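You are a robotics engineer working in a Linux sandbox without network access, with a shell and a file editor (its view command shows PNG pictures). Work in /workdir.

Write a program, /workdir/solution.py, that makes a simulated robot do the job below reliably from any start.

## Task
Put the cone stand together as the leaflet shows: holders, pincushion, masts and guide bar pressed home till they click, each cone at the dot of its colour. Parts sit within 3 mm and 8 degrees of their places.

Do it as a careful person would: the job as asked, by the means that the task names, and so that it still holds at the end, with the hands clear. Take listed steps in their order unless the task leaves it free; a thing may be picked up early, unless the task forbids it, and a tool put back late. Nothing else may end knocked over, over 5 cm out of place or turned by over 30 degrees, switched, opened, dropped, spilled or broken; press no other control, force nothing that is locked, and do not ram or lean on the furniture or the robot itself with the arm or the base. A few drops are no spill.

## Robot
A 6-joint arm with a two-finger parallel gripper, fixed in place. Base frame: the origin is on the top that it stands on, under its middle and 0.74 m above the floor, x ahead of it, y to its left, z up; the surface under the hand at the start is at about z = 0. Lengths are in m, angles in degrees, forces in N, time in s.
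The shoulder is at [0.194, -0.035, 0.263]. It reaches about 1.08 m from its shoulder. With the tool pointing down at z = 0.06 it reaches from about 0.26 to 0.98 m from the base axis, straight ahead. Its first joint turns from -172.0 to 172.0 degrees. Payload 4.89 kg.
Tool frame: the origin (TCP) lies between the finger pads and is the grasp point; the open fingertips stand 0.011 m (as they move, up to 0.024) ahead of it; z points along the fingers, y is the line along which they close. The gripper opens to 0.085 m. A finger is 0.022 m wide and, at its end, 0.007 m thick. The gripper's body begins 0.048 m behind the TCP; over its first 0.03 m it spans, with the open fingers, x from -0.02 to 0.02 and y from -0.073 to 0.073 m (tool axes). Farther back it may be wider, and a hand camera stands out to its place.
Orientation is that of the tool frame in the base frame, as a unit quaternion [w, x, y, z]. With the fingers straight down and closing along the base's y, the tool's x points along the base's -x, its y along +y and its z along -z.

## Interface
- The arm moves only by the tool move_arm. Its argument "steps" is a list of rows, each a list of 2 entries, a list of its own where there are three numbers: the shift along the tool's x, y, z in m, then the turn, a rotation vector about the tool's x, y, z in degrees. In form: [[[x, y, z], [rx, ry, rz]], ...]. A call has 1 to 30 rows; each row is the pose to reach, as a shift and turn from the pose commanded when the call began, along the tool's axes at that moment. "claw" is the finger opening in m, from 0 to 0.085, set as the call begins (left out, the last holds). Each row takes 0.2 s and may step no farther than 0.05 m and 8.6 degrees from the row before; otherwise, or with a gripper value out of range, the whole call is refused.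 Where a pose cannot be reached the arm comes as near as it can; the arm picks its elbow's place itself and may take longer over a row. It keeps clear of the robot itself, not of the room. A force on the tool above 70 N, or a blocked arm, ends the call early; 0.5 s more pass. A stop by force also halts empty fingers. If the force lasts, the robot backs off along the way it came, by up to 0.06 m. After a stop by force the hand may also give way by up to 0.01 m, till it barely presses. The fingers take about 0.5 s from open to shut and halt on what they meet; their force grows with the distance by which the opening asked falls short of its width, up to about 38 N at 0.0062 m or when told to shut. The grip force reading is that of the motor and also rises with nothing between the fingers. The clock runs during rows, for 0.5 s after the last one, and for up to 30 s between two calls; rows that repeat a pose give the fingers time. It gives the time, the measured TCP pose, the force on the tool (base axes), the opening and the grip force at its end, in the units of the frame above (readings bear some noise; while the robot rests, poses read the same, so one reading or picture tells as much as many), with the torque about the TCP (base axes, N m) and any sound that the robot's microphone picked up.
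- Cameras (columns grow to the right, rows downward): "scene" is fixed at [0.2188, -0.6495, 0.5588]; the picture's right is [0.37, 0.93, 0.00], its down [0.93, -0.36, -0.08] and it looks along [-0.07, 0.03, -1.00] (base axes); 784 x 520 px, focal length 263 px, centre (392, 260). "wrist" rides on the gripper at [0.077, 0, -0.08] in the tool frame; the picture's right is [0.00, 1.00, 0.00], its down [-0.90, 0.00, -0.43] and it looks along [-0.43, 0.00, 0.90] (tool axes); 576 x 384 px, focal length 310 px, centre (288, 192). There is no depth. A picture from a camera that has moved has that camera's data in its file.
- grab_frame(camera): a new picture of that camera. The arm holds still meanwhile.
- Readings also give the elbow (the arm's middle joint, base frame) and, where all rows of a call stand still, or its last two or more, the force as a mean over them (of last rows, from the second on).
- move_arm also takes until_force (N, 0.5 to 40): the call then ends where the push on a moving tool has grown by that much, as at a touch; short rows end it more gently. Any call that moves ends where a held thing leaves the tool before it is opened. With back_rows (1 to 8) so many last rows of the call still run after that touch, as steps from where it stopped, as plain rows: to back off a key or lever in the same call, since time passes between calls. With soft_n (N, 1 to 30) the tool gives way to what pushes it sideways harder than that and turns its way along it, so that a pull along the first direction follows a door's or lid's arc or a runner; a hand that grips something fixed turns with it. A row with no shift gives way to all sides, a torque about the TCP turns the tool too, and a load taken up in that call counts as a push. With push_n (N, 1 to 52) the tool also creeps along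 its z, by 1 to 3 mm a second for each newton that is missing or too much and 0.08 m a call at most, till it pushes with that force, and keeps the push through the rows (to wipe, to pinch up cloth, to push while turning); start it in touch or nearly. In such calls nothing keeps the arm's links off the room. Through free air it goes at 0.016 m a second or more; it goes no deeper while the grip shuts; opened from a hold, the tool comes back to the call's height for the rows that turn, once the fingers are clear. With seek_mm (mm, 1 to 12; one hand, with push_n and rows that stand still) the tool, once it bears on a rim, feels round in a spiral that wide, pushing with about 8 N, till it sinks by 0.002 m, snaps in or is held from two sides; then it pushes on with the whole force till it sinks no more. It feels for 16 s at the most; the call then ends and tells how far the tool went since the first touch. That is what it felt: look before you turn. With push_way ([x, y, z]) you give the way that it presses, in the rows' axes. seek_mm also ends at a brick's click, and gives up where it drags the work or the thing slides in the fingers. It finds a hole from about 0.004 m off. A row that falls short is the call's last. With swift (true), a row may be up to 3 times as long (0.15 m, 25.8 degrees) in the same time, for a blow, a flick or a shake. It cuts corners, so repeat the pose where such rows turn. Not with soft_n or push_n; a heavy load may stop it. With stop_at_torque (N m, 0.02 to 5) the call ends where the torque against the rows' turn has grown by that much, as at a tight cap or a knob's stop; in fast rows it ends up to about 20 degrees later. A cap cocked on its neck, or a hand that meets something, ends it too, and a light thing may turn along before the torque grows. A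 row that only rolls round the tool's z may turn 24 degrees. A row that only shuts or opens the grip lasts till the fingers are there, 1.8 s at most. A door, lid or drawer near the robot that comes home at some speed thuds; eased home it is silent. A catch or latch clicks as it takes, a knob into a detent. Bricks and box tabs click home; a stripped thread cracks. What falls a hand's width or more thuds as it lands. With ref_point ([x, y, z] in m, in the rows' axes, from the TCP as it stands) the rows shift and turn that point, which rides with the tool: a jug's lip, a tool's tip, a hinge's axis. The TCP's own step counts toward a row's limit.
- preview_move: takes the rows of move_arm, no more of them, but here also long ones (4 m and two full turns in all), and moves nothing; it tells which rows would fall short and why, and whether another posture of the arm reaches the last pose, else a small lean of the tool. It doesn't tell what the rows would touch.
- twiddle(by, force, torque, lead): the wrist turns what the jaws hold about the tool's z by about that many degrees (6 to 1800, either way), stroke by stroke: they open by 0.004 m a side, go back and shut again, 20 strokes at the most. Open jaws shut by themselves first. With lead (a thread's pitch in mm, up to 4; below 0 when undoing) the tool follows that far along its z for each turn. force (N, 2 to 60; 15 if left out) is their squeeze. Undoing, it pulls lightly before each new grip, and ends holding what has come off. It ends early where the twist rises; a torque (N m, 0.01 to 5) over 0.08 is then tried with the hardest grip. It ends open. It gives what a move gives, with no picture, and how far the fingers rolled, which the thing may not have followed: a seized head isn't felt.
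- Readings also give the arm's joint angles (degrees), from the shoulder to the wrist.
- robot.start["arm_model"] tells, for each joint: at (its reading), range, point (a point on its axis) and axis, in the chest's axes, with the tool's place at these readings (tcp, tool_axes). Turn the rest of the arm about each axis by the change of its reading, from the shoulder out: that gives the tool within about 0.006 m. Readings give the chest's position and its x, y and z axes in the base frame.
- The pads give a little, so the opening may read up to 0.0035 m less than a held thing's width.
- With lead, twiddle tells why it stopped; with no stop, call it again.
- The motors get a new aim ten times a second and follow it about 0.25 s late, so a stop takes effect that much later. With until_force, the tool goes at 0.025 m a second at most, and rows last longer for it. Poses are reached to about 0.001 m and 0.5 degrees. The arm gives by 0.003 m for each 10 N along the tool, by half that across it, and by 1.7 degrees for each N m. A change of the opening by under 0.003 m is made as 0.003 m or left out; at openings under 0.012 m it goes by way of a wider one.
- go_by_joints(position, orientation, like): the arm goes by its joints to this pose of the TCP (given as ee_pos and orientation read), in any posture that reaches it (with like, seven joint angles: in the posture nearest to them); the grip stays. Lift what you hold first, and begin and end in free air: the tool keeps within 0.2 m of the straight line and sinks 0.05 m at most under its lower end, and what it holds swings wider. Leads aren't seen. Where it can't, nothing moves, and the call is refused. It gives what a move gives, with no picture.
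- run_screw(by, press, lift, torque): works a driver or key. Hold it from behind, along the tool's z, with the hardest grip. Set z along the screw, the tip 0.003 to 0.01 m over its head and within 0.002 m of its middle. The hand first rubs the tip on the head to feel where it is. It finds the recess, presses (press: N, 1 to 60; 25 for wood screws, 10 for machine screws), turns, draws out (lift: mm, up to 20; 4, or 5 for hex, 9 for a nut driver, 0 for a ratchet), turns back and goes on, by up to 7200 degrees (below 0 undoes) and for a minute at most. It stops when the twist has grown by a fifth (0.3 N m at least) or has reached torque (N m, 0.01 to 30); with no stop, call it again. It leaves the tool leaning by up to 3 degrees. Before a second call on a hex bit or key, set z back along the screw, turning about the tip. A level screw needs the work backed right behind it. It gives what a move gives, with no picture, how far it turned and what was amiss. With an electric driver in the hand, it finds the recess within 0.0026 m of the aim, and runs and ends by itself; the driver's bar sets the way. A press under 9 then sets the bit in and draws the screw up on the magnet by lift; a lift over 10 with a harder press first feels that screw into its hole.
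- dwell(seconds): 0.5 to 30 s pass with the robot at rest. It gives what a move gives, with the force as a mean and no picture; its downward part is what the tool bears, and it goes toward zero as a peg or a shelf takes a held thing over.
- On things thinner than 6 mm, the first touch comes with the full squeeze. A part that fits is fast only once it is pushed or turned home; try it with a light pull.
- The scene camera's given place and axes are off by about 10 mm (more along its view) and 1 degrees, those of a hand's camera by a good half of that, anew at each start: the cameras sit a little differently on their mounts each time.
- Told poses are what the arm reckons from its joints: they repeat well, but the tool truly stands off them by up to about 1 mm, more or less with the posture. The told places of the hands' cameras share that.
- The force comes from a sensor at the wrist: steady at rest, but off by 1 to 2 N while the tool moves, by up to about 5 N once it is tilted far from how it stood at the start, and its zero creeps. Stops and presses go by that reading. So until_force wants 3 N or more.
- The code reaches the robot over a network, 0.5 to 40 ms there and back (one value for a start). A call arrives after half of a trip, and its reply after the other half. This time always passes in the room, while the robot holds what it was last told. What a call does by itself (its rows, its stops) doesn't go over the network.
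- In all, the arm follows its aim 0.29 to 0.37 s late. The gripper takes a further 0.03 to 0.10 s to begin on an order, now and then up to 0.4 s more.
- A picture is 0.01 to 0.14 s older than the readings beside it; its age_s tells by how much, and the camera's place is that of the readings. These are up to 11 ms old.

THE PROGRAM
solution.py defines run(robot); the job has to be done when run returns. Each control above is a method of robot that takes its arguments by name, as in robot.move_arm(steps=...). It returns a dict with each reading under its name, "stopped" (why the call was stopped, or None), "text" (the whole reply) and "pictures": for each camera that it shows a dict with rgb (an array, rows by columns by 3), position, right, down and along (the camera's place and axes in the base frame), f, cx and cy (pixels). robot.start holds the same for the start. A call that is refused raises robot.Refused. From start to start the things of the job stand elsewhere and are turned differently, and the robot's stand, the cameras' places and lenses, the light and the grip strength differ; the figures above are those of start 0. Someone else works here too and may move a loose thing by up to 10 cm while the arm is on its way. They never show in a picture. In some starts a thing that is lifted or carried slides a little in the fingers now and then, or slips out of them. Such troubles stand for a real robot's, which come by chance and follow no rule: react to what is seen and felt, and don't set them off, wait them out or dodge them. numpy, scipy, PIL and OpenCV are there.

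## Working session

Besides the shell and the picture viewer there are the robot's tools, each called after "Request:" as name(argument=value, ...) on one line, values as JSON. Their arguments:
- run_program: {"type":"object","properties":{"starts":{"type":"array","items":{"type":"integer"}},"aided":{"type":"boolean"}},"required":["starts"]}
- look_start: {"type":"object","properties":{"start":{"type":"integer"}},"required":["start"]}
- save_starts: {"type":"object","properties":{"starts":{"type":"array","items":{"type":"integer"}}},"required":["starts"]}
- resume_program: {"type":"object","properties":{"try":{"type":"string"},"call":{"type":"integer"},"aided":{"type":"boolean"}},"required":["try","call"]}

Start 0 reads:
time_s: 0.0
ee_pos: [0.0549, -0.5497, 0.2966]
orientation: [0.0, 0.0, 1.0, 0.0]
wrist_force: [0.0, 0.0, 0.0]
wrist_torque: [0.0, 0.0, 0.0]
grip_width: 0.0852
grasp_force: 0.0
joint angles: [-104.6, 9.3, 0.0, 102.2, 111.5, 90.0, -104.7]
elbow: [0.049, -0.068, 0.6819]
chest position: [0.0001, 0.0001, 0.2631]
chest axes: [[1.0, 0.0, 0.0], [0.0, 1.0, 0.0], [0.0, 0.0, 1.0]]
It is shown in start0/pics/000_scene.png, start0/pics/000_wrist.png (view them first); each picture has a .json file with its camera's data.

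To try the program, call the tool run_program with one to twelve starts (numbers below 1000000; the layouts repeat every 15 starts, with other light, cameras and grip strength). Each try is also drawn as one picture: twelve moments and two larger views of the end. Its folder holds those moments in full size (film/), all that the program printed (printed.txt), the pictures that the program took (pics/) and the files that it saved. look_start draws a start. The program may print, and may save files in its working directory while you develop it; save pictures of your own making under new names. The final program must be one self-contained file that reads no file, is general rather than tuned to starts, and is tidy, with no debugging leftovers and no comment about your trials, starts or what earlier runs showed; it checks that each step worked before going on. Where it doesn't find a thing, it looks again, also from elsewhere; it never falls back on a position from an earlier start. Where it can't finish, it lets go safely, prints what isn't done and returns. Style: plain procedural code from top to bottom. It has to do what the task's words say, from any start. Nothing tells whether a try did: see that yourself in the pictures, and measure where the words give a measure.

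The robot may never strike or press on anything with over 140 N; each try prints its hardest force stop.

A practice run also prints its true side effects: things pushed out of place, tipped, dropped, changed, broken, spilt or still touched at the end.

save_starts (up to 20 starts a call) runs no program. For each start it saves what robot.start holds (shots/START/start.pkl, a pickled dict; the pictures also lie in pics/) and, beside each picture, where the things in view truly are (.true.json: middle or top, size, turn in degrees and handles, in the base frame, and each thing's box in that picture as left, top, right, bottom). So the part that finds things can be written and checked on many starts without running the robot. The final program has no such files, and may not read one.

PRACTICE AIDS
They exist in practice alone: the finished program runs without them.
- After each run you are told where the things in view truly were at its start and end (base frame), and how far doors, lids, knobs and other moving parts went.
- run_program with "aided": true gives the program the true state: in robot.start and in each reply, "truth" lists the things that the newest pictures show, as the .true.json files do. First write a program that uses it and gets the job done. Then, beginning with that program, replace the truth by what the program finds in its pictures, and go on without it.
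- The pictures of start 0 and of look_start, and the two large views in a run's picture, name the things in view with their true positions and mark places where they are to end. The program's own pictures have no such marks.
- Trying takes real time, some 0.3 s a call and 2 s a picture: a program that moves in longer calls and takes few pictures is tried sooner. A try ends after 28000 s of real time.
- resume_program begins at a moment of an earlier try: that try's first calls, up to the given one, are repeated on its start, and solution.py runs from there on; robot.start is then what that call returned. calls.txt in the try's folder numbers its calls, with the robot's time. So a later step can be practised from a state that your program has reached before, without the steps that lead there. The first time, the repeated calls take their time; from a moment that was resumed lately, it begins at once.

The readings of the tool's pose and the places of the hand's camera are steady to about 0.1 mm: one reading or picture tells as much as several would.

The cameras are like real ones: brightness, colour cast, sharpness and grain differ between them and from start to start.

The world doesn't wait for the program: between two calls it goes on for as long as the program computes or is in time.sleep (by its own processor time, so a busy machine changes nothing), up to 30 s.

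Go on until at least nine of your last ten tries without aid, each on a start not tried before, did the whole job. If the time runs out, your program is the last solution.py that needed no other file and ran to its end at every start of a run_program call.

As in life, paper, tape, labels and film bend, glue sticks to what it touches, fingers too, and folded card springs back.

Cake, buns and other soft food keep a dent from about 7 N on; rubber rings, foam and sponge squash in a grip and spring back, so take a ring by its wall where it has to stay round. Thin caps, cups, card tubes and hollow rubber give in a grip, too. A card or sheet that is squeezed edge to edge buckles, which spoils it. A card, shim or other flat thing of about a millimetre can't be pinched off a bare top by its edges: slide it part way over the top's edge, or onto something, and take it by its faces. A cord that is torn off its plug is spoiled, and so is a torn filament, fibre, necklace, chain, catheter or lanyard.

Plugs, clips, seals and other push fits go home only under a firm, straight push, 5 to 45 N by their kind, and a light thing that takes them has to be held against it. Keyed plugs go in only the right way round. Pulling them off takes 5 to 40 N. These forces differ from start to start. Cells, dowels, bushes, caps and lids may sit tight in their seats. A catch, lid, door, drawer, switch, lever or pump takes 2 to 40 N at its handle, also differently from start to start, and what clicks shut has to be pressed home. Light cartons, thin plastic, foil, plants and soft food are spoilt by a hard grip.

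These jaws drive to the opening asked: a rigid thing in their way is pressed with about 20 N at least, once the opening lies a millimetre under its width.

```bash
cd /workdir; ls -laR . | head -50; cat start0/pics/*.json; nproc; free -g; python3 -c "import numpy, scipy, cv2, PIL; print(numpy.__version__, scipy.__version__, cv2.__version__, PIL.__version__)"; python3 --version
```

```text
.:
total 16
drwxr-xr-x  4 agent agent 4096 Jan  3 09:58 .
drwxr-xr-x 22 root  root  4096 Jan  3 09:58 ..
drwxr-xr-x  2 agent agent 4096 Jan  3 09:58 pics
drwxr-xr-x  3 agent agent 4096 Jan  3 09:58 start0

./pics:
total 8
drwxr-xr-x 2 agent agent 4096 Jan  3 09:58 .
drwxr-xr-x 4 agent agent 4096 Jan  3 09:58 ..

./start0:
total 12
drwxr-xr-x 3 agent agent 4096 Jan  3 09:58 .
drwxr-xr-x 4 agent agent 4096 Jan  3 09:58 ..
drwxr-xr-x 2 agent agent 4096 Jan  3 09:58 pics

./start0/pics:
total 964
drwxr-xr-x 2 agent agent   4096 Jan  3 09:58 .
drwxr-xr-x 3 agent agent   4096 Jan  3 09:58 ..
-rw-r--r-- 1 agent agent    198 Jan  1  1970 000_scene.json
-rw-r--r-- 1 agent agent 618333 Jan  1  1970 000_scene.png
-rw-r--r-- 1 agent agent    197 Jan  1  1970 000_wrist.json
-rw-r--r-- 1 agent agent 348569 Jan  1  1970 000_wrist.png
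{"position": [0.2188, -0.6495, 0.5588], "right": [0.3658, 0.9307, 0.0], "down": [0.9277, -0.3646, -0.0799], "along": [-0.0744, 0.0292, -0.9968], "f": 262.7, "cx": 392.0, "cy": 260.0, "age_s": 0.043}{"position": [-0.0224, -0.5497, 0.3768], "right": [0.0001, 1.0, 0.0004], "down": [0.9023, -0.0003, 0.4312], "along": [0.4312, 0.0004, -0.9023], "f": 309.7, "cx": 288.0, "cy": 192.0, "age_s": 0.023}2
               total        used        free      shared  buff/cache   available
Mem:               3           0           3           0           0           3
Swap:              0           0           0
2.3.5 1.16.1 4.12.0 12.3.0
Python 3.13.15
```

View /workdir/start0/pics/000_scene.png

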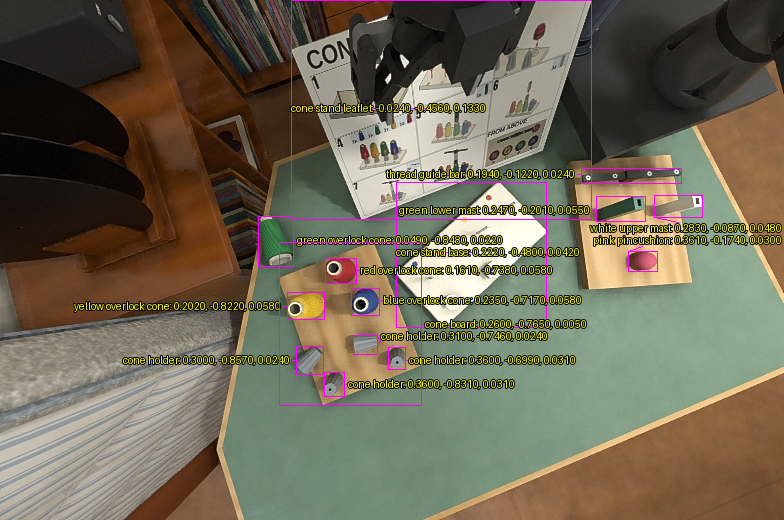

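View /workdir/start0/pics/000_wrist.png

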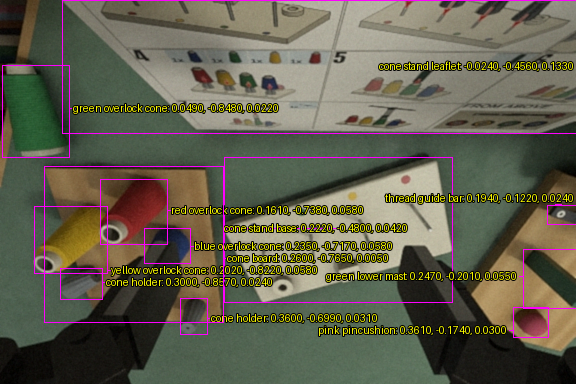

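Request:
save_starts(starts=[0,1,2,3,4,5,6,7,8,9,10,11,12,13,14])

```text
shots/0: start.pkl, pics/000_scene.true.json, pics/000_wrist.true.json
shots/1: start.pkl, pics/000_scene.true.json, pics/000_wrist.true.json
shots/2: start.pkl, pics/000_scene.true.json, pics/000_wrist.true.json
shots/3: start.pkl, pics/000_scene.true.json, pics/000_wrist.true.json
shots/4: start.pkl, pics/000_scene.true.json, pics/000_wrist.true.json
shots/5: start.pkl, pics/000_scene.true.json, pics/000_wrist.true.json
shots/6: start.pkl, pics/000_scene.true.json, pics/000_wrist.true.json
shots/7: start.pkl, pics/000_scene.true.json, pics/000_wrist.true.json
shots/8: start.pkl, pics/000_scene.true.json, pics/000_wrist.true.json
shots/9: start.pkl, pics/000_scene.true.json, pics/000_wrist.true.json
shots/10: start.pkl, pics/000_scene.true.json, pics/000_wrist.true.json
shots/11: start.pkl, pics/000_scene.true.json, pics/000_wrist.true.json
shots/12: start.pkl, pics/000_scene.true.json, pics/000_wrist.true.json
shots/13: start.pkl, pics/000_scene.true.json, pics/000_wrist.true.json
shots/14: start.pkl, pics/000_scene.true.json, pics/000_wrist.true.json
```

Request:
look_start(start=1)

```text
time_s: 0.0
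ee_pos: [0.5278, 0.2955, 0.3199]
orientation: [0.0, -0.001, 1.0, 0.0]
wrist_force: [0.0, 0.0, 0.0]
wrist_torque: [0.0, 0.0, 0.0]
grip_width: 0.0851
grasp_force: 0.0
joint angles: [18.3, 8.7, 0.0, 99.4, 108.0, 90.0, 18.2]
elbow: [0.119, 0.027, 0.683]
chest position: [0.0, -0.0001, 0.2631]
chest axes: [[1.0, 0.0, 0.0], [0.0, 1.0, 0.0], [0.0, 0.0, 1.0]]
pictures: runs/002_start1/pics/000_scene.png, runs/002_start1/pics/000_wrist.png
```

```bash
cd /workdir; ls shots/0 shots/0/pics; cat shots/0/pics/000_scene.true.json; echo; cat shots/0/pics/000_wrist.true.json; python3 -c "
import pickle
d=pickle.load(open('shots/0/start.pkl','rb'))
for k,v in d.items():
    if k!='pictures': print(k, v)
for c,p in d['pictures'].items():
    print(c,{k:(v if k!='rgb' else v.shape) for k,v in p.items()})
"
```

```text
shots/0:
pics
start.pkl

shots/0/pics:
000_scene.json
000_scene.png
000_scene.true.json
000_wrist.json
000_wrist.png
000_wrist.true.json
{"time_s": 0.0, "things": [{"name": "cone stand base", "centre": [0.222, -0.48, 0.042], "size": [0.29, 0.145, 0.084], "yaw": -69.0, "tilt": 0, "foot_top_z": [0.0, 0.084], "box": [396, 182, 546, 327]}, {"name": "red overlock cone", "centre": [0.161, -0.738, 0.058], "size": [0.052, 0.052, 0.098], "yaw": 78.0, "tilt": 0, "foot_top_z": [0.009, 0.107], "box": [325, 258, 356, 283]}, {"name": "yellow overlock cone", "centre": [0.202, -0.822, 0.058], "size": [0.052, 0.052, 0.098], "yaw": 157.0, "tilt": 0, "foot_top_z": [0.009, 0.107], "box": [287, 292, 324, 319]}, {"name": "green overlock cone", "centre": [0.049, -0.848, 0.022], "size": [0.052, 0.052, 0.098], "yaw": 93.0, "tilt": 96, "foot_top_z": [-0.013, 0.056], "box": [258, 216, 293, 266]}, {"name": "blue overlock cone", "centre": [0.235, -0.717, 0.058], "size": [0.052, 0.052, 0.098], "yaw": 180.0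, "tilt": 0, "foot_top_z": [0.009, 0.107], "box": [351, 288, 379, 315]}, {"name": "cone holder", "centre": [0.36, -0.831, 0.031], "size": [0.034, 0.034, 0.044], "yaw": -180.0, "tilt": 0, "foot_top_z": [0.009, 0.053], "box": [324, 372, 344, 396]}, {"name": "cone holder", "centre": [0.36, -0.699, 0.031], "size": [0.034, 0.034, 0.044], "yaw": 180.0, "tilt": 0, "foot_top_z": [0.009, 0.053], "box": [388, 347, 405, 369]}, {"name": "cone holder", "centre": [0.3, -0.857, 0.024], "size": [0.034, 0.034, 0.044], "yaw": 61.0, "tilt": 98, "foot_top_z": [0.001, 0.046], "box": [296, 346, 323, 374]}, {"name": "cone holder", "centre": [0.31, -0.746, 0.024], "size": [0.034, 0.034, 0.044], "yaw": 80.0, "tilt": 99, "foot_top_z": [0.004, 0.044], "box": [353, 335, 377, 354]}, {"name": "green lower mast", "centre": [0.247, -0.201, 0.055], "size": [0.024, 0.018, 0.098], "yaw": 163.0, "tilt": 0, "foot_top_z": [0.006, 0.104], "box": [596, 196, 645, 221]}, {"name": "white upper mast", "centre": [0.283, -0.087, 0.048], "size": [0.021, 0.015, 0.083], "yaw": 163.0, "tilt": 0, "foot_top_z": [0.006, 0.089], "box": [654, 195, 702, 217]}, {"name": "thread guide bar", "centre": [0.194, -0.122, 0.024], "size": [0.2, 0.018, 0.035], "yaw": 73.0, "tilt": 0, "foot_top_z": [0.006, 0.041], "box": [581, 168, 681, 183]}, {"name": "pink pincushion", "centre": [0.361, -0.174, 0.03], "size": [0.038, 0.038, 0.041], "yaw": 163.0, "tilt": 0, "foot_top_z": [0.009, 0.05], "box": [628, 251, 657, 271]}, {"name": "cone stand leaflet", "centre": [-0.024, -0.456, 0.133], "size": [0.42, 0.193, 0.265], "yaw": 90.0, "tilt": 0, "foot_top_z": [0.0, 0.265], "box": [291, 0, 591, 219]}, {"name": "cone board", "centre": [0.26, -0.765, 0.005], "size": [0.21, 0.27, 0.009], "yaw": 90.0, "tilt": 0, "foot_top_z": [0.0, 0.009], "box": [279,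 242, 421, 405]}]}
{"time_s": 0.0, "things": [{"name": "cone stand base", "centre": [0.222, -0.48, 0.042], "size": [0.29, 0.145, 0.084], "yaw": -69.0, "tilt": 0, "foot_top_z": [0.0, 0.084], "box": [224, 157, 452, 302]}, {"name": "red overlock cone", "centre": [0.161, -0.738, 0.058], "size": [0.052, 0.052, 0.098], "yaw": 78.0, "tilt": 0, "foot_top_z": [0.009, 0.107], "box": [100, 179, 167, 244]}, {"name": "yellow overlock cone", "centre": [0.202, -0.822, 0.058], "size": [0.052, 0.052, 0.098], "yaw": 157.0, "tilt": 0, "foot_top_z": [0.009, 0.107], "box": [34, 206, 107, 273]}, {"name": "green overlock cone", "centre": [0.049, -0.848, 0.022], "size": [0.052, 0.052, 0.098], "yaw": 93.0, "tilt": 96, "foot_top_z": [-0.013, 0.056], "box": [2, 65, 69, 157]}, {"name": "blue overlock cone", "centre": [0.235, -0.717, 0.058], "size": [0.052, 0.052, 0.098], "yaw": 180.0, "tilt": 0, "foot_top_z": [0.009, 0.107], "box": [144, 228, 190, 263]}, {"name": "cone holder", "centre": [0.36, -0.831, 0.031], "size": [0.034, 0.034, 0.044], "yaw": -180.0, "tilt": 0, "foot_top_z": [0.009, 0.053]}, {"name": "cone holder", "centre": [0.36, -0.699, 0.031], "size": [0.034, 0.034, 0.044], "yaw": 180.0, "tilt": 0, "foot_top_z": [0.009, 0.053], "box": [180, 298, 207, 334]}, {"name": "cone holder", "centre": [0.3, -0.857, 0.024], "size": [0.034, 0.034, 0.044], "yaw": 61.0, "tilt": 98, "foot_top_z": [0.001, 0.046], "box": [60, 268, 102, 299]}, {"name": "cone holder", "centre": [0.31, -0.746, 0.024], "size": [0.034, 0.034, 0.044], "yaw": 80.0, "tilt": 99, "foot_top_z": [0.004, 0.044]}, {"name": "green lower mast", "centre": [0.247, -0.201, 0.055], "size": [0.024, 0.018, 0.098], "yaw": 163.0, "tilt": 0, "foot_top_z": [0.006, 0.104], "box": [523, 249, 576, 308]}, {"name": "white upper mast", "centre": [0.283, -0.087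, 0.048], "size": [0.021, 0.015, 0.083], "yaw": 163.0, "tilt": 0, "foot_top_z": [0.006, 0.089]}, {"name": "thread guide bar", "centre": [0.194, -0.122, 0.024], "size": [0.2, 0.018, 0.035], "yaw": 73.0, "tilt": 0, "foot_top_z": [0.006, 0.041], "box": [547, 205, 576, 224]}, {"name": "pink pincushion", "centre": [0.361, -0.174, 0.03], "size": [0.038, 0.038, 0.041], "yaw": 163.0, "tilt": 0, "foot_top_z": [0.009, 0.05], "box": [513, 307, 548, 337]}, {"name": "cone stand leaflet", "centre": [-0.024, -0.456, 0.133], "size": [0.42, 0.193, 0.265], "yaw": 90.0, "tilt": 0, "foot_top_z": [0.0, 0.265], "box": [62, 0, 576, 133]}, {"name": "cone board", "centre": [0.26, -0.765, 0.005], "size": [0.21, 0.27, 0.009], "yaw": 90.0, "tilt": 0, "foot_top_z": [0.0, 0.009], "box": [44, 166, 223, 322]}]}stopped None
text time_s: 0.0
ee_pos: [0.0549, -0.5497, 0.2966]
orientation: [0.0, 0.0, 1.0, 0.0]
wrist_force: [0.0, 0.0, 0.0]
wrist_torque: [0.0, 0.0, 0.0]
grip_width: 0.0852
grasp_force: 0.0
joint angles: [-104.6, 9.3, 0.0, 102.2, 111.5, 90.0, -104.7]
elbow: [0.049, -0.068, 0.6819]
chest position: [0.0001, 0.0001, 0.2631]
chest axes: [[1.0, 0.0, 0.0], [0.0, 1.0, 0.0], [0.0, 0.0, 1.0]]
time_s 0.0
ee_pos [0.0549, -0.5497, 0.2966]
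orientation [0.0, 0.0, 1.0, 0.0]
wrist_force [0.0, 0.0, 0.0]
wrist_torque [0.0, 0.0, 0.0]
grip_width 0.0852
grasp_force 0.0
joint angles [-104.6, 9.3, 0.0, 102.2, 111.5, 90.0, -104.7]
elbow [0.049, -0.068, 0.6819]
chest position [0.0001, 0.0001, 0.2631]
chest axes [[1.0, 0.0, 0.0], [0.0, 1.0, 0.0], [0.0, 0.0, 1.0]]
arm_model {'at': [-104.65, 9.27, 0.0, 102.25, 111.49, 89.99, -104.66], 'range': [[-170.0, 170.0], [-95.0, 112.0], [0.0, 0.0], [2.0, 164.0], [-66.0, 273.0], [-170.0, 170.0], [-175.0, 175.0]], 'point': [[0.06, 0.0, 0.0], [0.1935, -0.0349, 0.0], [0.1935, -0.0349, 0.0], [0.0495, -0.068, 0.4195], [-0.0428, -0.4208, 0.2757], [0.0801, -0.4529, 0.2757], [0.0548, -0.5497, 0.1756]], 'axis': [[0.0, 0.0, 1.0], [0.9675, -0.2529, 0.0], [0.0, 0.0, 0.0], [0.9675, -0.2529, 0.0], [-0.9675, 0.2529, 0.0], [0.2529, 0.9675, 0.0005], [0.0003, 0.0004, -1.0]], 'slides': [False, False, False, False, False, False, False], 'tcp': [0.0549, -0.5496, 0.0336], 'tool_axes': [[-1.0, -0.0001, -0.0003], [-0.0001, 1.0, 0.0004], [0.0003, 0.0004, -1.0]]}
scene {'position': array([ 0.2188, -0.6495,  0.5588]), 'right': array([0.3658, 0.9307, 0.    ]), 'down': array([ 0.9277, -0.3646, -0.0799]), 'along': array([-0.0744,  0.0292, -0.9968]), 'f': 262.7, 'cx': 392.0, 'cy': 260.0, 'age_s': 0.043, 'rgb': (520, 784, 3)}
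wrist {'position': array([-0.0224, -0.5497,  0.3768]), 'right': array([1.e-04, 1.e+00, 4.e-04]), 'down': array([ 9.023e-01, -3.000e-04,  4.312e-01]), 'along': array([ 4.312e-01,  4.000e-04, -9.023e-01]), 'f': 309.7, 'cx': 288.0, 'cy': 192.0, 'age_s': 0.023, 'rgb': (384, 576, 3)}
```

View /workdir/runs/002_start1/pics/000_scene.png

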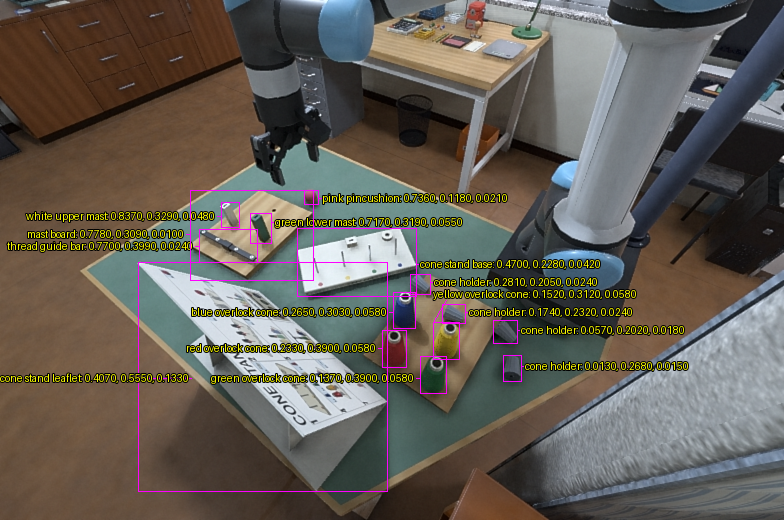

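View /workdir/runs/002_start1/pics/000_wrist.png

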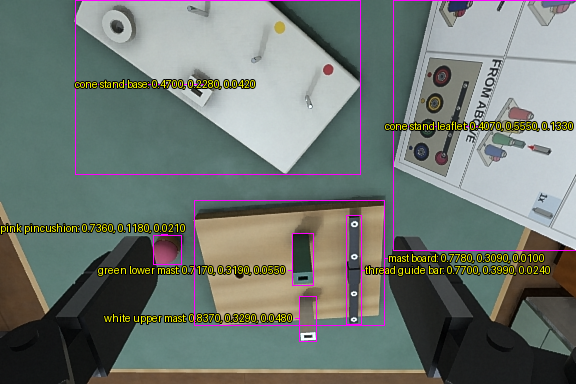

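```bash
cd /workdir; python3 -c "
import pickle, json, numpy as np
from PIL import Image
for s in range(15):
    d=pickle.load(open(f'shots/{s}/start.pkl','rb'))
    p=d['pictures']['scene']
    print('START',s,d['ee_pos'],d['orientation'],d['joint angles'],'scene',p['position'],p['along'],p['f'],p['rgb'].shape, 'wrist f',d['pictures']['wrist']['f'],d['pictures']['wrist']['rgb'].shape)
    seen={}
    for c in ['scene','wrist']:
        for t in json.load(open(f'shots/{s}/pics/000_{c}.true.json'))['things']:
            seen[(t['name'],tuple(t['centre']))]=t
    for t in seen.values():
        print('   ',t['name'],t['centre'],t['size'] if 'board' in t['name'] or 'base' in t['name'] or 'leaf' in t['name'] else '',t['yaw'],t['tilt'])
"

```

```text
START 0 [0.0549, -0.5497, 0.2966] [0.0, 0.0, 1.0, 0.0] [-104.6, 9.3, 0.0, 102.2, 111.5, 90.0, -104.7] scene [ 0.2188 -0.6495  0.5588] [-0.0744  0.0292 -0.9968] 262.7 (520, 784, 3) wrist f 309.7 (384, 576, 3)
    cone stand base [0.222, -0.48, 0.042] [0.29, 0.145, 0.084] -69.0 0
    red overlock cone [0.161, -0.738, 0.058]  78.0 0
    yellow overlock cone [0.202, -0.822, 0.058]  157.0 0
    green overlock cone [0.049, -0.848, 0.022]  93.0 96
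    blue overlock cone [0.235, -0.717, 0.058]  180.0 0
    cone holder [0.36, -0.831, 0.031]  -180.0 0
    cone holder [0.36, -0.699, 0.031]  180.0 0
    cone holder [0.3, -0.857, 0.024]  61.0 98
    cone holder [0.31, -0.746, 0.024]  80.0 99
    green lower mast [0.247, -0.201, 0.055]  163.0 0
    white upper mast [0.283, -0.087, 0.048]  163.0 0
    thread guide bar [0.194, -0.122, 0.024]  73.0 0
    pink pincushion [0.361, -0.174, 0.03]  163.0 0
    cone stand leaflet [-0.024, -0.456, 0.133] [0.42, 0.193, 0.265] 90.0 0
    cone board [0.26, -0.765, 0.005] [0.21, 0.27, 0.009] 90.0 0
START 1 [0.5278, 0.2955, 0.3199] [0.0, -0.001, 1.0, 0.0] [18.3, 8.7, 0.0, 99.4, 108.0, 90.0, 18.2] scene [0.0555 0.6422 0.7221] [ 0.3643 -0.5193 -0.7731] 340.5 (520, 784, 3) wrist f 309.7 (384, 576, 3)
    cone stand base [0.47, 0.228, 0.042] [0.29, 0.145, 0.084] -128.0 0
    red overlock cone [0.233, 0.39, 0.058]  90.0 0
    yellow overlock cone [0.152, 0.312, 0.058]  -16.0 0
    green overlock cone [0.137, 0.39, 0.058]  90.0 0
    blue overlock cone [0.265, 0.303, 0.058]  -81.0 0
    cone holder [0.057, 0.202, 0.018]  -141.0 110
    cone holder [0.281, 0.205, 0.024]  120.0 98
    cone holder [0.013, 0.268, 0.015]  29.0 99
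    cone holder [0.174, 0.232, 0.024]  141.0 99
    green lower mast [0.717, 0.319, 0.055]  95.0 0
    white upper mast [0.837, 0.329, 0.048]  95.0 0
    thread guide bar [0.77, 0.399, 0.024]  5.0 0
    pink pincushion [0.736, 0.118, 0.021]  -136.0 0
    cone stand leaflet [0.407, 0.555, 0.133] [0.42, 0.193, 0.265] -4.0 0
    mast board [0.778, 0.309, 0.01] [0.21, 0.27, 0.019] 5.0 0
START 2 [0.0545, -0.5907, 0.251] [0.0, 0.0, 1.0, -0.001] [-103.6, 17.1, 0.0, 99.7, 116.9, 90.0, -103.6] scene [ 0.3966 -0.5023  0.7193] [-0.2217 -0.1503 -0.9635] 349.6 (520, 784, 3) wrist f 309.7 (384, 576, 3)
    cone stand base [0.312, -0.48, 0.042] [0.29, 0.145, 0.084] -40.0 0
    red overlock cone [0.16, -0.717, 0.058]  180.0 0
    yellow overlock cone [0.235, -0.813, 0.058]  180.0 0
    green overlock cone [0.16, -0.813, 0.058]  180.0 0
    blue overlock cone [0.233, -0.693, 0.058]  -93.0 0
    cone holder [0.357, -0.819, 0.024]  54.0 99
    cone holder [0.354, -0.75, 0.024]  134.0 99
    cone holder [0.298, -0.831, 0.031]  180.0 0
    cone holder [0.298, -0.699, 0.031]  180.0 0
    green lower mast [0.23, -0.257, 0.055]  175.0 0
    white upper mast [0.24, -0.138, 0.048]  175.0 0
    thread guide bar [0.16, -0.191, 0.024]  85.0 0
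    pink pincushion [0.436, -0.211, 0.021]  -105.0 0
    cone stand leaflet [-0.015, -0.48, 0.133] [0.42, 0.193, 0.265] 90.0 0
    cone board [0.26, -0.765, 0.005] [0.21, 0.27, 0.009] 90.0 0
START 3 [-0.0771, -0.7719, 0.3306] [0.0, 0.0, 1.0, 0.0] [-109.9, 41.3, 0.0, 50.1, 91.4, 90.0, -109.9] scene [ 0.2142 -0.6485  0.7205] [-0.3795  0.0993 -0.9199] 262.7 (520, 784, 3) wrist f 309.7 (384, 576, 3)
    cone stand base [0.334, -0.473, 0.042] [0.29, 0.145, 0.084] 142.0 0
    red overlock cone [0.16, -0.717, 0.058]  180.0 0
    yellow overlock cone [0.198, -0.94, 0.022]  -2.0 96
    green overlock cone [0.145, -0.793, 0.058]  -31.0 0
    blue overlock cone [0.235, -0.717, 0.058]  180.0 0
    cone holder [0.36, -0.831, 0.031]  180.0 0
    cone holder [0.36, -0.699, 0.031]  180.0 0
    cone holder [0.298, -0.831, 0.031]  180.0 0
    cone holder [0.315, -0.757, 0.024]  -97.0 99
    green lower mast [0.239, -0.231, 0.055]  179.0 0
    white upper mast [0.241, -0.111, 0.048]  179.0 0
    thread guide bar [0.165, -0.169, 0.024]  89.0 0
    pink pincushion [0.427, -0.203, 0.021]  130.0 0
    cone stand leaflet [-0.016, -0.514, 0.133] [0.42, 0.193, 0.265] 89.0 0
    vinyl record [-0.058, -1.14, 0.168]  180.0 89
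    vinyl record [-0.113, -1.14, 0.168]  180.0 89
START 4 [0.1353, -0.4252, 0.3062] [0.001, 0.001, 1.0, 0.0] [-98.1, -7.7, 0.0, 118.0, 110.2, 89.9, -98.0] scene [ 0.2229 -0.6462  0.72  ] [ 0.1943  0.2515 -0.9482] 277.0 (520, 784, 3) wrist f 309.7 (384, 576, 3)
    cone stand base [0.334, -0.475, 0.042] [0.29, 0.145, 0.084] 10.0 0
    red overlock cone [0.16, -0.717, 0.058]  180.0 0
    yellow overlock cone [0.235, -0.813, 0.058]  180.0 0
    green overlock cone [0.131, -0.828, 0.058]  -61.0 0
    blue overlock cone [0.229, -0.692, 0.058]  82.0 0
    cone holder [0.352, -0.854, 0.024]  -99.0 99
    cone holder [0.349, -0.772, 0.024]  24.0 99
    cone holder [0.298, -0.831, 0.031]  180.0 0
    cone holder [0.298, -0.699, 0.031]  -180.0 0
    green lower mast [0.229, -0.241, 0.055]  176.0 0
    white upper mast [0.237, -0.121, 0.048]  176.0 0
    thread guide bar [0.158, -0.176, 0.024]  86.0 0
    pink pincushion [0.431, -0.165, 0.021]  -79.0 0
    cone stand leaflet [-0.012, -0.522, 0.133] [0.42, 0.193, 0.265] 89.0 0
    mast board [0.248, -0.182, 0.01] [0.21, 0.27, 0.019] 86.0 0
START 5 [0.0276, -0.6249, 0.3454] [0.0, 0.0, 1.0, 0.0] [-105.3, 17.5, 0.0, 84.4, 101.9, 90.0, -105.3] scene [ 0.2141 -0.6469  0.7203] [-0.3907  0.2041 -0.8976] 262.7 (520, 784, 3) wrist f 309.7 (384, 576, 3)
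    cone stand base [0.305, -0.457, 0.042] [0.29, 0.145, 0.084] 32.0 0
    red overlock cone [0.16, -0.717, 0.058]  -180.0 0
    yellow overlock cone [0.235, -0.813, 0.058]  -180.0 0
    green overlock cone [0.053, -0.842, 0.022]  -93.0 96
    blue overlock cone [0.235, -0.717, 0.058]  -180.0 0
    cone holder [0.344, -0.762, 0.024]  100.0 99
    cone holder [0.36, -0.699, 0.031]  -180.0 0
    cone holder [0.295, -0.85, 0.024]  -116.0 99
    cone holder [0.298, -0.699, 0.031]  -180.0 0
    green lower mast [0.255, -0.228, 0.055]  -175.0 0
    white upper mast [0.245, -0.108, 0.048]  -175.0 0
    thread guide bar [0.176, -0.174, 0.024]  95.0 0
    pink pincushion [0.35, -0.159, 0.03]  -175.0 0
    cone stand leaflet [-0.017, -0.496, 0.133] [0.42, 0.193, 0.265] 90.0 0
    cone board [0.26, -0.765, 0.005] [0.21, 0.27, 0.009] 90.0 0
START 6 [0.4037, -0.2579, 0.3473] [0.0, 0.0, 1.0, 0.0] [-55.1, -9.9, 0.0, 113.5, 103.7, 90.0, -55.1] scene [ 0.2203 -0.6452  0.72  ] [ 0.0205  0.3149 -0.9489] 285.3 (520, 784, 3) wrist f 309.7 (384, 576, 3)
    cone stand base [0.301, -0.475, 0.042] [0.29, 0.145, 0.084] -148.0 0
    red overlock cone [0.16, -0.717, 0.058]  180.0 0
    yellow overlock cone [0.235, -0.813, 0.058]  180.0 0
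    green overlock cone [0.091, -0.918, 0.022]  -12.0 96
    blue overlock cone [0.235, -0.717, 0.058]  180.0 0
    cone holder [0.355, -0.864, 0.024]  164.0 99
    cone holder [0.351, -0.731, 0.024]  157.0 99
    cone holder [0.298, -0.831, 0.031]  180.0 0
    cone holder [0.298, -0.699, 0.031]  180.0 0
    green lower mast [0.252, -0.25, 0.055]  176.0 0
    white upper mast [0.26, -0.13, 0.048]  176.0 0
    thread guide bar [0.182, -0.185, 0.024]  86.0 0
    pink pincushion [0.497, -0.223, 0.02]  73.0 117
    mast board [0.271, -0.191, 0.01] [0.21, 0.27, 0.019] 86.0 0
START 7 [0.333, -0.5116, 0.3551] [0.0, 0.0, 1.0, 0.0] [-75.3, 11.0, 0.0, 91.2, 102.2, 90.0, -75.3] scene [ 0.2242 -0.65    0.5598] [ 0.2791  0.0042 -0.9602] 318.6 (520, 784, 3) wrist f 309.7 (384, 576, 3)
    cone stand base [0.338, -0.508, 0.042] [0.29, 0.145, 0.084] 29.0 0
    red overlock cone [0.16, -0.717, 0.058]  -180.0 0
    yellow overlock cone [0.266, -0.846, 0.058]  -95.0 0
    green overlock cone [0.183, -0.864, 0.058]  157.0 0
    blue overlock cone [0.235, -0.717, 0.058]  -180.0 0
    cone holder [0.354, -0.75, 0.024]  158.0 99
    cone holder [0.391, -0.677, 0.024]  -42.0 99
    cone holder [0.349, -0.888, 0.019]  -27.0 84
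    cone holder [0.298, -0.699, 0.031]  -180.0 0
    green lower mast [0.277, -0.231, 0.055]  -164.0 0
    white upper mast [0.245, -0.115, 0.048]  -164.0 0
    thread guide bar [0.189, -0.193, 0.024]  106.0 0
    pink pincushion [0.427, -0.146, 0.02]  30.0 37
    cone stand leaflet [-0.012, -0.499, 0.133] [0.42, 0.193, 0.265] 88.0 0
    cone board [0.26, -0.765, 0.005] [0.21, 0.27, 0.009] 90.0 0
START 8 [0.3468, -0.4088, 0.2775] [0.0, 0.001, 1.0, 0.0] [-70.5, 3.6, 0.0, 111.7, 115.3, 90.0, -70.4] scene [ 0.0579 -0.5014  0.5615] [ 0.5218 -0.0966 -0.8476] 351.0 (520, 784, 3) wrist f 309.7 (384, 576, 3)
    cone stand base [0.203, -0.47, 0.042] [0.29, 0.145, 0.084] 97.0 0
    red overlock cone [0.16, -0.717, 0.058]  180.0 0
    yellow overlock cone [0.21, -0.844, 0.058]  20.0 0
    green overlock cone [0.128, -0.806, 0.058]  -99.0 0
    blue overlock cone [0.235, -0.717, 0.058]  180.0 0
    cone holder [0.362, -0.859, 0.024]  36.0 98
    cone holder [0.386, -0.664, 0.024]  115.0 98
    cone holder [0.297, -0.837, 0.024]  69.0 99
    cone holder [0.308, -0.72, 0.024]  -139.0 99
    green lower mast [0.238, -0.253, 0.055]  -179.0 0
    white upper mast [0.236, -0.133, 0.048]  -179.0 0
    thread guide bar [0.162, -0.194, 0.024]  91.0 0
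    pink pincushion [0.434, -0.204, 0.021]  167.0 0
    mast board [0.252, -0.193, 0.01] [0.21, 0.27, 0.019] 91.0 0
    cone stand leaflet [-0.017, -0.478, 0.133] [0.42, 0.193, 0.265] 92.0 0
START 9 [0.5473, -0.2856, 0.268] [0.0, -0.001, 1.0, 0.001] [-44.1, 12.9, 0.0, 102.4, 115.1, 90.0, -44.3] scene [ 0.2242 -0.4985  0.7194] [ 0.2835  0.097  -0.9541] 304.5 (520, 784, 3) wrist f 309.7 (384, 576, 3)
    cone stand base [0.203, -0.491, 0.042] [0.29, 0.145, 0.084] 95.0 0
    red overlock cone [0.16, -0.717, 0.058]  180.0 0
    yellow overlock cone [0.235, -0.813, 0.058]  180.0 0
    green overlock cone [0.145, -0.844, 0.058]  68.0 0
    blue overlock cone [0.235, -0.717, 0.058]  180.0 0
    cone holder [0.36, -0.831, 0.031]  180.0 0
    cone holder [0.352, -0.712, 0.024]  -18.0 99
    cone holder [0.298, -0.831, 0.031]  180.0 0
    cone holder [0.298, -0.699, 0.031]  180.0 0
    green lower mast [0.251, -0.208, 0.055]  165.0 0
    white upper mast [0.282, -0.092, 0.048]  165.0 0
    thread guide bar [0.194, -0.131, 0.024]  75.0 0
    pink pincushion [0.363, -0.176, 0.03]  165.0 0
    mast board [0.281, -0.154, 0.01] [0.21, 0.27, 0.019] 75.0 0
START 10 [0.2944, -0.3714, 0.3068] [0.0, 0.0, 1.0, 0.0] [-75.5, -6.6, 0.0, 117.0, 110.4, 90.0, -75.5] scene [ 0.0556 -0.6497  0.5599] [ 0.3721  0.0247 -0.9278] 270.8 (520, 784, 3) wrist f 309.7 (384, 576, 3)
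    cone stand base [0.303, -0.422, 0.042] [0.29, 0.145, 0.084] -6.0 0
    red overlock cone [0.16, -0.717, 0.058]  180.0 0
    yellow overlock cone [0.235, -0.813, 0.058]  180.0 0
    green overlock cone [0.077, -0.923, 0.021]  -66.0 100
    blue overlock cone [0.235, -0.717, 0.058]  180.0 0
    cone holder [0.36, -0.831, 0.031]  180.0 0
    cone holder [0.36, -0.699, 0.031]  180.0 0
    cone holder [0.293, -0.887, 0.019]  -82.0 83
    cone holder [0.298, -0.699, 0.031]  180.0 0
    green lower mast [0.245, -0.255, 0.055]  -180.0 0
    white upper mast [0.245, -0.135, 0.048]  -180.0 0
    thread guide bar [0.17, -0.195, 0.024]  90.0 0
    pink pincushion [0.345, -0.195, 0.03]  -180.0 0
    mast board [0.26, -0.195, 0.01] [0.21, 0.27, 0.019] 90.0 0
    cone stand leaflet [-0.015, -0.48, 0.133] [0.42, 0.193, 0.265] 90.0 0
START 11 [0.5132, -0.0954, 0.3518] [0.0, -0.001, 1.0, 0.0] [-28.7, -5.1, 0.0, 108.7, 103.7, 90.0, -28.7] scene [0.2236 0.4928 0.7215] [ 0.2367 -0.478  -0.8459] 307.0 (520, 784, 3) wrist f 309.7 (384, 576, 3)
    cone stand base [0.427, 0.245, 0.042] [0.29, 0.145, 0.084] -77.0 0
    red overlock cone [0.233, 0.39, 0.058]  90.0 0
    yellow overlock cone [0.137, 0.315, 0.058]  90.0 0
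    green overlock cone [0.133, 0.406, 0.058]  -108.0 0
    blue overlock cone [0.233, 0.315, 0.058]  90.0 0
    cone holder [0.119, 0.19, 0.031]  90.0 0
    cone holder [0.282, 0.173, 0.024]  -57.0 99
    cone holder [0.119, 0.252, 0.031]  90.0 0
    cone holder [0.22, 0.242, 0.024]  -1.0 99
    green lower mast [0.733, 0.313, 0.055]  96.0 0
    white upper mast [0.852, 0.326, 0.048]  96.0 0
    thread guide bar [0.784, 0.394, 0.024]  6.0 0
    pink pincushion [0.789, 0.113, 0.021]  91.0 0
START 12 [0.459, -0.1232, 0.2528] [0.0, 0.0, 1.0, 0.0] [-35.9, -6.4, 0.0, 125.4, 119.0, 90.0, -35.8] scene [ 0.3933 -0.6476  0.7209] [-0.4392  0.1586 -0.8843] 264.6 (520, 784, 3) wrist f 309.7 (384, 576, 3)
    cone stand base [0.276, -0.473, 0.042] [0.29, 0.145, 0.084] 85.0 0
    red overlock cone [0.158, -0.686, 0.058]  81.0 0
    yellow overlock cone [0.235, -0.813, 0.058]  -180.0 0
    green overlock cone [0.162, -0.832, 0.058]  -65.0 0
    blue overlock cone [0.235, -0.696, 0.058]  -168.0 0
    cone holder [0.36, -0.831, 0.031]  -180.0 0
    cone holder [0.372, -0.675, 0.024]  92.0 99
    cone holder [0.3, -0.857, 0.024]  31.0 99
    cone holder [0.314, -0.752, 0.024]  62.0 99
    green lower mast [0.232, -0.225, 0.055]  -180.0 0
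    white upper mast [0.231, -0.105, 0.048]  -180.0 0
    thread guide bar [0.157, -0.165, 0.024]  90.0 0
    pink pincushion [0.425, -0.176, 0.021]  93.0 0
    mast board [0.247, -0.165, 0.01] [0.21, 0.27, 0.019] 90.0 0
START 13 [0.3448, -0.4727, 0.3528] [0.0, 0.0, 1.0, 0.0] [-73.0, 7.3, 0.0, 96.0, 103.2, 90.0, -73.0] scene [ 0.2213 -0.6479  0.5595] [ 0.0877  0.1417 -0.986 ] 262.7 (520, 784, 3) wrist f 309.7 (384, 576, 3)
    cone stand base [0.34, -0.44, 0.042] [0.29, 0.145, 0.084] 170.0 0
    red overlock cone [0.16, -0.717, 0.058]  180.0 0
    yellow overlock cone [0.224, -0.947, 0.022]  -153.0 96
    green overlock cone [0.145, -0.835, 0.058]  140.0 0
    blue overlock cone [0.235, -0.717, 0.058]  180.0 0
    cone holder [0.36, -0.831, 0.031]  180.0 0
    cone holder [0.361, -0.668, 0.024]  -150.0 98
    cone holder [0.282, -0.959, 0.015]  69.0 99
    cone holder [0.325, -0.753, 0.024]  -4.0 99
    green lower mast [0.245, -0.254, 0.055]  180.0 0
    white upper mast [0.245, -0.134, 0.048]  180.0 0
    thread guide bar [0.17, -0.194, 0.024]  90.0 0
    pink pincushion [0.432, -0.223, 0.021]  -145.0 0
    cone stand leaflet [-0.019, -0.492, 0.133] [0.42, 0.193, 0.265] 90.0 0
START 14 [0.1996, -0.6054, 0.3478] [0.0, 0.0, 1.0, -0.001] [-89.5, 16.8, 0.0, 85.1, 101.9, 90.0, -89.5] scene [ 0.4011 -0.6489  0.7194] [ 0.0739  0.0763 -0.9943] 302.4 (520, 784, 3) wrist f 309.7 (384, 576, 3)
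    cone stand base [0.312, -0.474, 0.042] [0.29, 0.145, 0.084] 175.0 0
    red overlock cone [0.16, -0.717, 0.058]  -180.0 0
    yellow overlock cone [0.235, -0.813, 0.058]  -180.0 0
    green overlock cone [0.062, -0.814, 0.022]  -90.0 96
    blue overlock cone [0.164, -0.596, 0.022]  -164.0 96
    cone holder [0.36, -0.831, 0.031]  -180.0 0
    cone holder [0.369, -0.674, 0.024]  -146.0 99
    cone holder [0.31, -0.823, 0.024]  -1.0 99
    cone holder [0.274, -0.739, 0.024]  -154.0 99
    green lower mast [0.257, -0.226, 0.055]  -177.0 0
    white upper mast [0.251, -0.106, 0.048]  -177.0 0
    thread guide bar [0.179, -0.17, 0.024]  93.0 0
    pink pincushion [0.47, -0.145, 0.021]  114.0 156
    cone stand leaflet [-0.013, -0.502, 0.133] [0.42, 0.193, 0.265] 92.0 0
    cone board [0.26, -0.765, 0.005] [0.21, 0.27, 0.009] 90.0 0
```

```bash
cd /workdir; mkdir -p tmp; python3 -c "
import pickle, json, numpy as np
from PIL import Image
for g in range(4):
    W=Image.new('RGB',(784*2,520*2))
    for i in range(4):
        s=g*4+i
        if s>14: break
        d=pickle.load(open(f'shots/{s}/start.pkl','rb'))
        W.paste(Image.fromarray(d['pictures']['scene']['rgb']),((i%2)*784,(i//2)*520))
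    W.save(f'tmp/sc{g}.png')
"

```

```text
(no output)
```

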